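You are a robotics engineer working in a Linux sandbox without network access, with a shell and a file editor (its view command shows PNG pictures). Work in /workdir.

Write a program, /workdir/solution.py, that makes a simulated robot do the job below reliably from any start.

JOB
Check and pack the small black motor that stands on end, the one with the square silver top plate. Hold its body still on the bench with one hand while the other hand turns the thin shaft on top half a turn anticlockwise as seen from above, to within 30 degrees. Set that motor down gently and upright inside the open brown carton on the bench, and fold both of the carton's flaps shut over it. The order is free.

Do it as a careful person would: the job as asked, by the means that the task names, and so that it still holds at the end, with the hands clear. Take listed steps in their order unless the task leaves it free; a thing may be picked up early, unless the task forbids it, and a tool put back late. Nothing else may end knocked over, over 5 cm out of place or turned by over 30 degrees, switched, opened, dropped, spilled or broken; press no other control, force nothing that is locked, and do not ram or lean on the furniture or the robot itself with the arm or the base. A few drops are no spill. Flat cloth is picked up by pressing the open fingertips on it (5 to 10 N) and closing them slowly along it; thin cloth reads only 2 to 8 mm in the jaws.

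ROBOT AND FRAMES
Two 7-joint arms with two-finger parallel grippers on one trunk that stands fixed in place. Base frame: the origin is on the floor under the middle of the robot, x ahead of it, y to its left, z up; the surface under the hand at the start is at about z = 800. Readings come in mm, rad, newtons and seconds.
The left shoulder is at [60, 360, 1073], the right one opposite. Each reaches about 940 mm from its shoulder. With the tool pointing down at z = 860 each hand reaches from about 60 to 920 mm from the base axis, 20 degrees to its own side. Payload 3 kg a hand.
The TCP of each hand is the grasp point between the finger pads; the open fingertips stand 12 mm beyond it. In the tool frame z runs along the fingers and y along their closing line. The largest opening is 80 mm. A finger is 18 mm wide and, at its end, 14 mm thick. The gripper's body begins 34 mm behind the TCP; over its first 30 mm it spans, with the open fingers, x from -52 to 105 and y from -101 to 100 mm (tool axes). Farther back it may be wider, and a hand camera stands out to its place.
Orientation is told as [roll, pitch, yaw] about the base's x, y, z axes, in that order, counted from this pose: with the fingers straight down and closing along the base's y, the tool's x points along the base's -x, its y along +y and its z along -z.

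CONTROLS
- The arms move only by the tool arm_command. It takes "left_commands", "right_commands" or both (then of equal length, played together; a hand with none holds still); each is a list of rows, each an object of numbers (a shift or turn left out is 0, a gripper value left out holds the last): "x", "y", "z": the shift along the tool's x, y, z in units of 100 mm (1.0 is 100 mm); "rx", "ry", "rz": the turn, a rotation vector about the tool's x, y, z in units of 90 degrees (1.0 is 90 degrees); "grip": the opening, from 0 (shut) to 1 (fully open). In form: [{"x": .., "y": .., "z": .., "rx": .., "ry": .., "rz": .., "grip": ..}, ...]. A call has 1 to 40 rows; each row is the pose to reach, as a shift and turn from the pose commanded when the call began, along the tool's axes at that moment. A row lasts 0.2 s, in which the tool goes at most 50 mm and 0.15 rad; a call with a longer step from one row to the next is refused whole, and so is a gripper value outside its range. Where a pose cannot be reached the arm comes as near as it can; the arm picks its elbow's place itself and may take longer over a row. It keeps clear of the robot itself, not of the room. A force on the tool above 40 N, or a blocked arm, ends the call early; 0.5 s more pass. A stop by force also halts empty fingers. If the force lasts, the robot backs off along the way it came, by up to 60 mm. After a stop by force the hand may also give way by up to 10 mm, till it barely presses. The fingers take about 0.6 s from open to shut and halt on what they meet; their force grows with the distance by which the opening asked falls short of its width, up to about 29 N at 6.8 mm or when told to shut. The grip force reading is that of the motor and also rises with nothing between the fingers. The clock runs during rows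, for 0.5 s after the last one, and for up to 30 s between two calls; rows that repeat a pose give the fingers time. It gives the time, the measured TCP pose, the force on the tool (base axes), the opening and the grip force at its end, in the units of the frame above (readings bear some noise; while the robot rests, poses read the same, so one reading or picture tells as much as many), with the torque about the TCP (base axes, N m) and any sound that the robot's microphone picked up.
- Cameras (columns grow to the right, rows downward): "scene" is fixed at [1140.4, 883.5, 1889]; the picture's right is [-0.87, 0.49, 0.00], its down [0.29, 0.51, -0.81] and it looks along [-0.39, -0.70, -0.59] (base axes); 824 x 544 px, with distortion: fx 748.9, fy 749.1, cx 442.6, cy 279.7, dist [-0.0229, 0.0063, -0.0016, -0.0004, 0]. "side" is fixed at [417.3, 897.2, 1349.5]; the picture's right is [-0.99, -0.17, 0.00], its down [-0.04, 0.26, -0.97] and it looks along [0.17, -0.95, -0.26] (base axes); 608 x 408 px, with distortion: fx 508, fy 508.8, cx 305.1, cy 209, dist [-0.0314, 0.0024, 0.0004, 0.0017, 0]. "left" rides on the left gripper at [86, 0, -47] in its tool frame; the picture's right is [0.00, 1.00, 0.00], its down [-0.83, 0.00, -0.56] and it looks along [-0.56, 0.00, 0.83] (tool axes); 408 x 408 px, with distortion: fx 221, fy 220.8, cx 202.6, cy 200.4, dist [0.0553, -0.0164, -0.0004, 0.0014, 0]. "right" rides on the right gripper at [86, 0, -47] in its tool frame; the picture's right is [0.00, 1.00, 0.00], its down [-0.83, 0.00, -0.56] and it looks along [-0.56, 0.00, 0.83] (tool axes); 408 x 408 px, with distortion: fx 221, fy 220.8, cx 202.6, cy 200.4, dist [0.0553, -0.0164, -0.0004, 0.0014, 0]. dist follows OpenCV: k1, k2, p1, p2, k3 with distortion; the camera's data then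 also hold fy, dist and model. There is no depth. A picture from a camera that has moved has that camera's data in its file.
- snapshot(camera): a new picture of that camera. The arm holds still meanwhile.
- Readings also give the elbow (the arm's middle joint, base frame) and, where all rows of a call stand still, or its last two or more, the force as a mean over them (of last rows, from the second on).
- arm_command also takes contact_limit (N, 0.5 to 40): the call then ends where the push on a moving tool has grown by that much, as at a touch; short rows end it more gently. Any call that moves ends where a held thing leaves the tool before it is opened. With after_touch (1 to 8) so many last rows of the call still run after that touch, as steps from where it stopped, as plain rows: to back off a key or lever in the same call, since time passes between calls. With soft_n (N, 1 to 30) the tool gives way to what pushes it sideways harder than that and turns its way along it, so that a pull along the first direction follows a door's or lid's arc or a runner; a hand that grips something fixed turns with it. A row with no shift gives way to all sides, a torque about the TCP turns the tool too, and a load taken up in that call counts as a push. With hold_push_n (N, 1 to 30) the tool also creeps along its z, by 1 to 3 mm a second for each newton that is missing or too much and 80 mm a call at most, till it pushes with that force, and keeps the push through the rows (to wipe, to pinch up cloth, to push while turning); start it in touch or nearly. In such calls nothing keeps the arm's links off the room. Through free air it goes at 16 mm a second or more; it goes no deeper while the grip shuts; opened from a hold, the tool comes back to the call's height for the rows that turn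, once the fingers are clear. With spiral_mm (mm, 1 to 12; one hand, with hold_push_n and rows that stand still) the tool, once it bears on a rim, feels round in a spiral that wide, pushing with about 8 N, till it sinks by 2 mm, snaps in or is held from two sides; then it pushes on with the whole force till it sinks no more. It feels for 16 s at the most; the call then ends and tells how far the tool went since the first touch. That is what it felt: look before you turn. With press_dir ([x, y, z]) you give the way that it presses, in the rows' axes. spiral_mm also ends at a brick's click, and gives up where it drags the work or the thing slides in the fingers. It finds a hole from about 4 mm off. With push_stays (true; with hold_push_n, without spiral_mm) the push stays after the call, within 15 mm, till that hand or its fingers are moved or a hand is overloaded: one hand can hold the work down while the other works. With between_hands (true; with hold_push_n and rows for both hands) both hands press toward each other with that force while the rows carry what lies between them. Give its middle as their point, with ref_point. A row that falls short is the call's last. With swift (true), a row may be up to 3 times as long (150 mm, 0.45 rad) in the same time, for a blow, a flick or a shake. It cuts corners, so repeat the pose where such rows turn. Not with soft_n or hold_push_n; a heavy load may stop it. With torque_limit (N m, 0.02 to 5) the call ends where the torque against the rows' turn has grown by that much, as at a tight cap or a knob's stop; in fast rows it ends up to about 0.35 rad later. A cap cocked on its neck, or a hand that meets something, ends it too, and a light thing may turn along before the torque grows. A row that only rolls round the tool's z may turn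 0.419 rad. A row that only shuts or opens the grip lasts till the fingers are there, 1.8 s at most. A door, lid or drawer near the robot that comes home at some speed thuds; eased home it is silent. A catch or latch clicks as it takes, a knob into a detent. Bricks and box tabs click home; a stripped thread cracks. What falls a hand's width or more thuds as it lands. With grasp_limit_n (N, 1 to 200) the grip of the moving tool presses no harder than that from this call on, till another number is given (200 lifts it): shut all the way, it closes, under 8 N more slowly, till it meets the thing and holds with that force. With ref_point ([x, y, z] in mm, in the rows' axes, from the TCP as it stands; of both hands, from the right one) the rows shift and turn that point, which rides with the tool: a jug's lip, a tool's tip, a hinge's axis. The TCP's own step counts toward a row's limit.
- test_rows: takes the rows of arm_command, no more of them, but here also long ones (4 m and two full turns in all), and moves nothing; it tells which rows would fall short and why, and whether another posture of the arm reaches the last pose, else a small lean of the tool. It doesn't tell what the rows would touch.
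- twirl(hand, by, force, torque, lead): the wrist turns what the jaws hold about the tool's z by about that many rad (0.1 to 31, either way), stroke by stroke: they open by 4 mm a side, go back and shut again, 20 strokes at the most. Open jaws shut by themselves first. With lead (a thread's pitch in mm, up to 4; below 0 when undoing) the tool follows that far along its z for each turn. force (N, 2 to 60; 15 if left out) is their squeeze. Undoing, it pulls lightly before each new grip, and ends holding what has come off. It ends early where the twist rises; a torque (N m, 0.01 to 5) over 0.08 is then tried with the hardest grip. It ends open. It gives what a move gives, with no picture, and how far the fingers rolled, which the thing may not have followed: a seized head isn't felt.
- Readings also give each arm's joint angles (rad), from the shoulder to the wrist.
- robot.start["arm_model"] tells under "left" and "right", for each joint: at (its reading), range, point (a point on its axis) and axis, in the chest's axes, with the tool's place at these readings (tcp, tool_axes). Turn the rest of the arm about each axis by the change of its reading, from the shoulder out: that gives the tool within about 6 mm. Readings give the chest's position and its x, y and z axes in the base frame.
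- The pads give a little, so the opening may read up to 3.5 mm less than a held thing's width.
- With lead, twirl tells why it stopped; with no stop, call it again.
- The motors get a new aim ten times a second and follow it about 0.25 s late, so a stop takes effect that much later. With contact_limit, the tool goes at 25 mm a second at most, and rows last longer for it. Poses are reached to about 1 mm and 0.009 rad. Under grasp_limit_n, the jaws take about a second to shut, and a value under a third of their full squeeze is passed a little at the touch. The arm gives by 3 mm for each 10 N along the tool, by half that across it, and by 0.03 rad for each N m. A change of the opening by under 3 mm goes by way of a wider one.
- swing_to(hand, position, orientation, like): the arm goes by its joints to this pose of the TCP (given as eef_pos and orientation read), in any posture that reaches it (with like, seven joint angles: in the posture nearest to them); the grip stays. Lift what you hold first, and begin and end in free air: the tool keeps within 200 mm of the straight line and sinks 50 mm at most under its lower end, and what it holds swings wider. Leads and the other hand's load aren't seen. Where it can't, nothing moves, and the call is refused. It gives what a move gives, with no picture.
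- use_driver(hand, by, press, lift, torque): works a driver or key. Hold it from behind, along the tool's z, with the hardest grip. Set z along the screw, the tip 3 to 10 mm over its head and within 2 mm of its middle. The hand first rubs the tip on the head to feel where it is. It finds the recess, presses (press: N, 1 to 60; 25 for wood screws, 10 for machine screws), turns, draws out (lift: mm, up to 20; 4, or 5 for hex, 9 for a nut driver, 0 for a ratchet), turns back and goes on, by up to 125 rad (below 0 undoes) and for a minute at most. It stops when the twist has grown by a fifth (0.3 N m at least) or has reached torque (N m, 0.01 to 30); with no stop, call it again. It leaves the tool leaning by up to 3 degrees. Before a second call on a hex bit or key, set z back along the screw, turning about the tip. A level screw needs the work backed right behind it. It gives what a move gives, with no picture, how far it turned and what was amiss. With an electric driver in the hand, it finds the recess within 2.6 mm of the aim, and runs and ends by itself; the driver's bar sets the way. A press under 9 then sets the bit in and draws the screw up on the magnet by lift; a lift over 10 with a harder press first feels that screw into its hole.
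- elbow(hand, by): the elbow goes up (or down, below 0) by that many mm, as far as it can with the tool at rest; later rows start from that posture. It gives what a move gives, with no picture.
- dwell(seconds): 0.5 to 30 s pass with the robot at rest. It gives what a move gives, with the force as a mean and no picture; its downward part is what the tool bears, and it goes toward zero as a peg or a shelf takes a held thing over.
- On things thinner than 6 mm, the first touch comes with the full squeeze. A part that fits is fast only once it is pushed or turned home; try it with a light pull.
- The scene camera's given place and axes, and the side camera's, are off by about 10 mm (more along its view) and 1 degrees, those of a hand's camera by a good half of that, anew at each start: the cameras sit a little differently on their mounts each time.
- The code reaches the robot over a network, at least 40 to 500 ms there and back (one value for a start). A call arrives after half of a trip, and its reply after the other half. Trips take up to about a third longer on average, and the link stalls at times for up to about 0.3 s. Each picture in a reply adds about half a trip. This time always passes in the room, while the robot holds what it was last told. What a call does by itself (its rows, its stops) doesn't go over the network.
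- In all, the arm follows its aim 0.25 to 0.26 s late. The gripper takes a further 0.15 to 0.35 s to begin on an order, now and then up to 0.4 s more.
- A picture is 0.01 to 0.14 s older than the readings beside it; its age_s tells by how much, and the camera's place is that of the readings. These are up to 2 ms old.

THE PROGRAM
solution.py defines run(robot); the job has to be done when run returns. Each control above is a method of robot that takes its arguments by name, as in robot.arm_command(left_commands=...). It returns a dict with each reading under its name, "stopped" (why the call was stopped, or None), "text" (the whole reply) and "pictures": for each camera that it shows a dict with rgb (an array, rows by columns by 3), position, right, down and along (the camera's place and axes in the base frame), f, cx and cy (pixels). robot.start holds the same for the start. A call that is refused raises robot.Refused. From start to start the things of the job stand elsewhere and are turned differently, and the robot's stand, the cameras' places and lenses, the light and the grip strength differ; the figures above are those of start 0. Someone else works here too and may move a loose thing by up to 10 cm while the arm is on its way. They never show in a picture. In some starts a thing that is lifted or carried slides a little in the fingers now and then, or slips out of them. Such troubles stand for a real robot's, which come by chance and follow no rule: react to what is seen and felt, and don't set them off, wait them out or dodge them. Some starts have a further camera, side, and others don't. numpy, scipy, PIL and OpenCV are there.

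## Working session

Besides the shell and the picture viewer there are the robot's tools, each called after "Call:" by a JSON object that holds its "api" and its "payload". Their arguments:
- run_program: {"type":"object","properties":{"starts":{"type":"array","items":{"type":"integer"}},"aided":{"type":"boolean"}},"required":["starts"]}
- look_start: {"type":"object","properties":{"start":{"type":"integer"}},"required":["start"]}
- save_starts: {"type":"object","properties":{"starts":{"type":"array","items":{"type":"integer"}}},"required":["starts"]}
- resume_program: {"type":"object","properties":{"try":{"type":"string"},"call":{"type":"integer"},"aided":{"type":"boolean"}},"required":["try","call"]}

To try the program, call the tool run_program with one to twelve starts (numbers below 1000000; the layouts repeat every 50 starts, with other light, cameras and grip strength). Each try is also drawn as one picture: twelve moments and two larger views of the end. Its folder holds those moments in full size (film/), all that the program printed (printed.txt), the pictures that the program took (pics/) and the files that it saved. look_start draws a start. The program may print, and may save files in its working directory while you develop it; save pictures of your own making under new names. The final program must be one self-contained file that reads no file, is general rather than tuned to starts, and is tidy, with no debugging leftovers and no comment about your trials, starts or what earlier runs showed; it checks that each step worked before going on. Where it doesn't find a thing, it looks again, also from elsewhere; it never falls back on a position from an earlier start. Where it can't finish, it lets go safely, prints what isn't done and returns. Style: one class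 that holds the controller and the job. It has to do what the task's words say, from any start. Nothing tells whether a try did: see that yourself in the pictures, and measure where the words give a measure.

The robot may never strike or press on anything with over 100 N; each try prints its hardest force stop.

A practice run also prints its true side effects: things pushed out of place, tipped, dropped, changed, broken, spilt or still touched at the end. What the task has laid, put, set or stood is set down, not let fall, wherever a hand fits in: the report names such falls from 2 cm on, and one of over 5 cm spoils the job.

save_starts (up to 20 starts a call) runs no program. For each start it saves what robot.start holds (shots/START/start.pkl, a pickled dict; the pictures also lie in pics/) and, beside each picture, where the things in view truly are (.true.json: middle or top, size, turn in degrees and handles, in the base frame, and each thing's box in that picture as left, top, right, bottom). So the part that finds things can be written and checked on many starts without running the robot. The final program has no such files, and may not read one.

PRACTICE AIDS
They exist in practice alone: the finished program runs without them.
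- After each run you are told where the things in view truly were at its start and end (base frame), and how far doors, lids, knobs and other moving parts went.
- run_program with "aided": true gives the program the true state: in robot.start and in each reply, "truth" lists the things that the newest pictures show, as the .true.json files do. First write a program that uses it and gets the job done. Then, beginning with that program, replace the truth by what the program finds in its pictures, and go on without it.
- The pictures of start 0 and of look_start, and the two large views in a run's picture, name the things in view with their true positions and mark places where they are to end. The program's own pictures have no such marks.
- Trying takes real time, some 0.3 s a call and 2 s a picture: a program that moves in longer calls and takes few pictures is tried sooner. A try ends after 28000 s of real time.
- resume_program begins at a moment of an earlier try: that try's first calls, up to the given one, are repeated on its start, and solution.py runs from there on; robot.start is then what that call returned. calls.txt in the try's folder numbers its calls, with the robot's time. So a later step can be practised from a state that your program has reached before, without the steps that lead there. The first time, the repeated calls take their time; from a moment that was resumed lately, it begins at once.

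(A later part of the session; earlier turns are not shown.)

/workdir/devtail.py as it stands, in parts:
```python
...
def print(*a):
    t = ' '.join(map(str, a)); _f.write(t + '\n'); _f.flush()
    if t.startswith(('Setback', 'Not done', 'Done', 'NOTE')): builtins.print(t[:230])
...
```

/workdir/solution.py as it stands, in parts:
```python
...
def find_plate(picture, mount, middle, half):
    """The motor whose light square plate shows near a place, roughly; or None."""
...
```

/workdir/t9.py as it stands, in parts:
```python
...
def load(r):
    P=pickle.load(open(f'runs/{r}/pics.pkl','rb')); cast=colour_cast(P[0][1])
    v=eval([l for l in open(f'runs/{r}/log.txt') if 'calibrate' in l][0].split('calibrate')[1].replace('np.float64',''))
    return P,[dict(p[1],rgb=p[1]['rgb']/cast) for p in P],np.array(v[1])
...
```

```bash
cd /workdir && ls runs/026_start40/film | head -20; ls runs/026_start40/pics | head -8; for s in 40 44 46 49; do echo == $s; ls runs/026_start$s/pics/*.png | wc -l; done; cat runs/026_start44/calls.txt | awk '{printf "%s:%s ", $1, substr($4,1,4)}' | cut -c1-1500; echo; cat runs/026_start44/pics/$(ls runs/026_start44/pics | grep json | head -6 | tail -1) | cut -c1-600
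```

```text
00_0s.png
01_22s.png
02_47s.png
03_66s.png
04_90s.png
05_125s.png
06_158s.png
07_201s.png
08_257s.png
09_312s.png
10_387s.png
11_461s.png
000_left.json
000_left.png
000_right.json
000_right.png
000_scene.json
000_scene.png
000_side.json
000_side.png
== 40
48
== 44
48
== 46
48
== 49
49
1:arm_ 2:swin 3:arm_ 4:swin 5:dwel 6:snap 7:arm_ 8:dwel 9:snap 10:arm_ 11:arm_ 12:dwel 13:snap 14:arm_ 15:dwel 16:snap 17:arm_ 18:dwel 19:snap 20:arm_ 21:dwel 22:snap 23:arm_ 24:dwel 25:snap 26:arm_ 27:arm_ 28:swin 29:arm_ 30:arm_ 31:arm_ 32:dwel 33:snap 34:arm_ 35:dwel 36:snap 37:arm_ 38:dwel 39:snap 40:arm_ 41:dwel 42:snap 43:arm_ 44:arm_ 45:dwel 46:snap 47:arm_ 48:swin 49:arm_ 50:arm_ 51:arm_ 52:arm_ 53:arm_ 54:arm_ 55:arm_ 56:arm_ 57:dwel 58:arm_ 59:arm_ 60:arm_ 61:swin 62:arm_ 63:swin 64:dwel 65:snap 66:arm_ 67:dwel 68:snap 69:arm_ 70:arm_ 71:dwel 72:snap 73:arm_ 74:dwel 75:snap 76:arm_ 77:dwel 78:snap 79:arm_ 80:dwel 81:snap 82:arm_ 83:dwel 84:snap 85:swin 86:arm_ 87:arm_ 88:arm_ 89:dwel 90:snap 91:arm_ 92:arm_ 93:arm_ 94:arm_ 95:swin 96:dwel 97:snap 98:arm_ 99:dwel 100:snap 101:arm_ 102:arm_ 103:dwel 104:snap 105:arm_ 106:dwel 107:snap 108:arm_ 109:dwel 110:snap 111:arm_ 112:dwel 113:snap 114:arm_ 115:dwel 116:snap 117:swin 118:arm_ 119:arm_ 120:arm_ 121:dwel 122:snap 123:arm_ 124:arm_ 125:arm_ 126:arm_ 127:dwel 128:arm_ 129:arm_ 130:dwel 131:snap 132:arm_ 133:arm_ 134:dwel 135:snap 136:arm_ 137:arm_ 138:arm_ 139:dwel 140:arm_ 141:dwel 142:arm_ 143:dwel 144:arm_ 145:arm_ 146:arm_ 147:arm_ 148:arm_ 149:arm_ 150:arm_ 151:arm_ 152:swin 153:dwel 154:snap 155:arm_ 156:dwel 157:snap 158:arm_ 159:arm_ 160:dwel 161:snap 162:arm_ 163:swin 164:dwel 165:snap 166:arm_ 167:dwel 168:snap 169:arm_ 170:arm_ 171:dwel 172:snap 173:arm_ 174:arm_ 175:swin 176:dwel 177:snap 178:arm_ 179:ar

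{"position": [738.1, -35.8, 1456.4], "right": [-0.0017, -1.0, 0.0039], "down": [-1.0, 0.0017, 0.005], "along": [-0.005, -0.0039, -1.0], "f": 221.0, "cx": 202.6, "cy": 200.4, "fy": 220.8, "dist": [0.0553, -0.0164, -0.0004, 0.0014, 0], "model": "radial", "age_s": 0.042}
```

View /workdir/runs/026_start44/film.png

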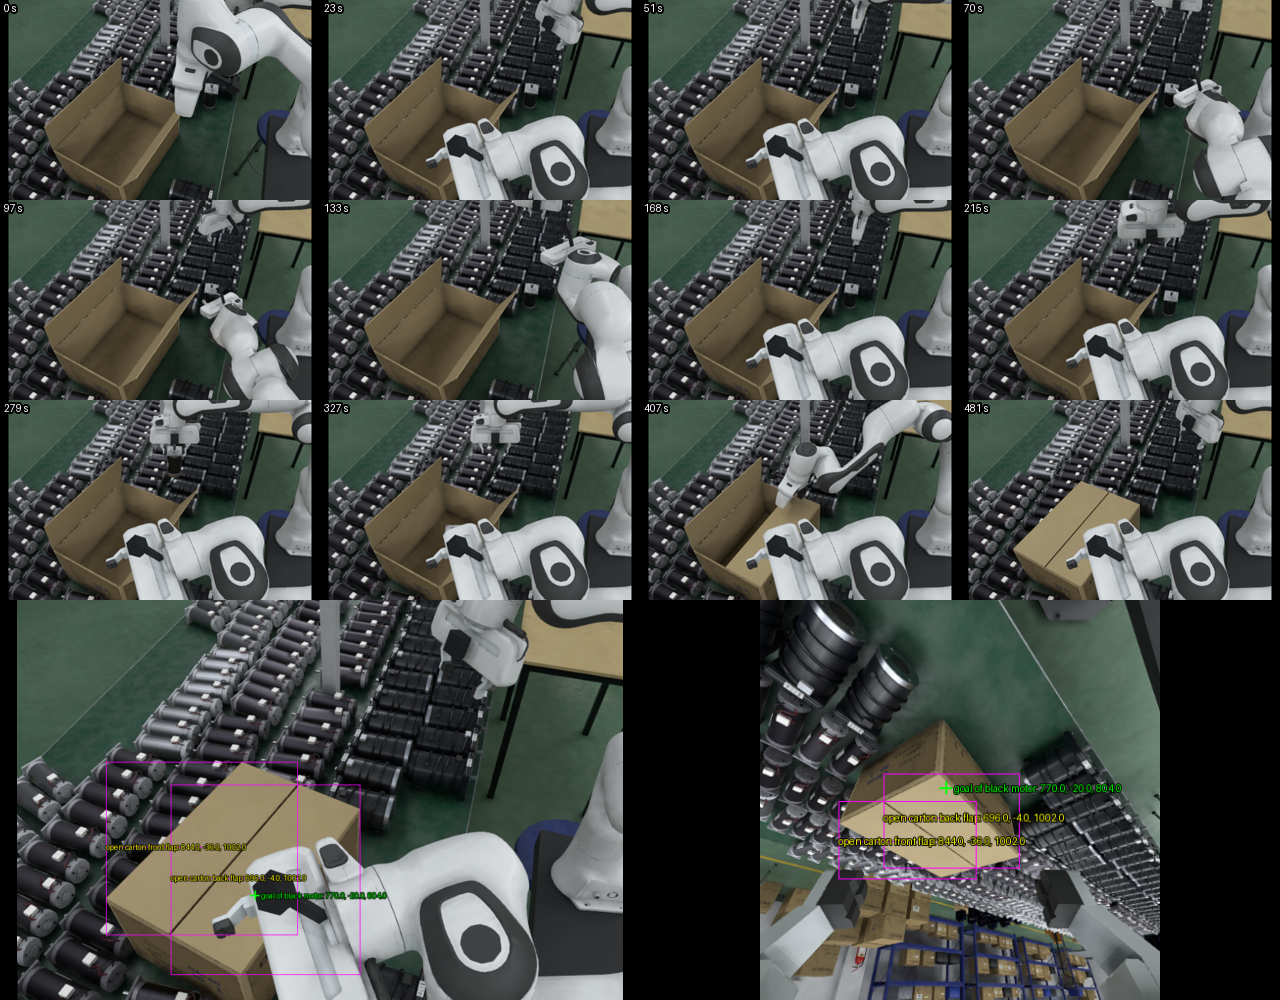

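```bash
cd /workdir && python3 - <<'E'
import glob, json, numpy as np, cv2
from PIL import Image
import solution as S
tiles=[]
for s in range(40,50):
    pics=[]
    for f in sorted(glob.glob(f'runs/026_start{s}/pics/*_right.png'))[1:]:
        p={k:(np.array(v) if isinstance(v,list) else v) for k,v in json.load(open(f[:-4]+'.json')).items()}
        p['rgb']=np.array(Image.open(f).convert('RGB')); pics.append(p)
    first=[i for i,p in enumerate(pics) if np.linalg.norm(p['position']-pics[0]['position'])<12]
    seen=[]; inside=None
    for i in first:
        m=None
        for k in (0,1,2):
            m=S.find_plate(dict(pics[i+k],rgb=pics[i+k]['rgb'].astype(np.float32)),np.zeros(6),S.MAP_MIDDLE,400)
            if m is not None: break
        seen.append(None if m is None else m[:2].round().astype(int).tolist())
        if m is not None and m[0]>650 and inside is None: inside=i+1
    print(s,seen)
    col=[cv2.resize(pics[i]['rgb'],(256,256),interpolation=cv2.INTER_AREA).copy() for i in (inside,first[-1]+1)]
    cv2.putText(col[0],str(s),(5,22),0,0.8,(255,255,0),2); tiles.append(np.vstack(col))
Image.fromarray(np.vstack([np.hstack(tiles[:5]),np.hstack(tiles[5:])])).save('v/final_ten.png')
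E
md5sum solution.py runs/026_start40/solution.py
```

```text
40 [[446, -246], [446, -246], [460, -158], [710, 46], [710, 46], None, None]
41 [[448, -298], [446, -298], [754, -36], [754, -36], None, None]
42 [[374, -196], [358, -224], [358, -222], [692, 26], [692, 26], None, None]
43 [[562, -86], [484, -178], [484, -178], [774, 28], [774, 28], None, None]
44 [[476, -398], [476, -398], [470, -348], [742, -52], [742, -54], None, None]
45 [[386, -238], [386, -238], [766, -72], [766, -70], None, None]
46 [[408, -258], [408, -256], [418, -344], [748, -34], [748, -34], None, None]
47 [[444, -180], [402, -234], [402, -232], [718, 36], [718, 36], None, None]
48 [[522, -220], [522, -218], [790, 28], [790, 28], None, None]
49 [[390, -188], [406, -270], [404, -270], [752, -4], [750, -4], None, None]
d84306d76d177aefcf262dfd73bd0a59  solution.py
d84306d76d177aefcf262dfd73bd0a59  runs/026_start40/solution.py
```

View /workdir/v/final_ten.png

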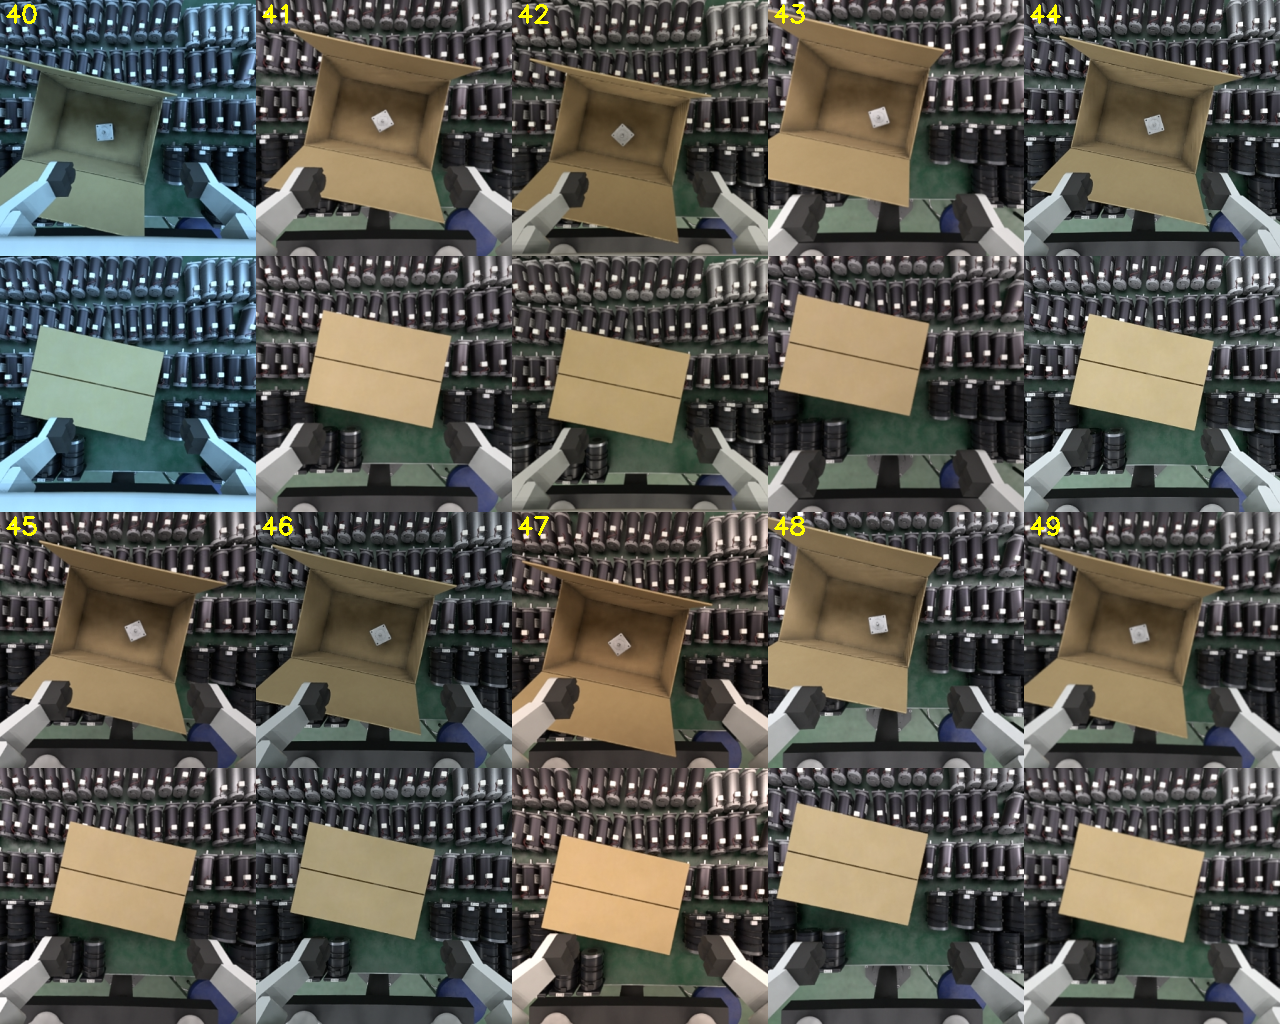

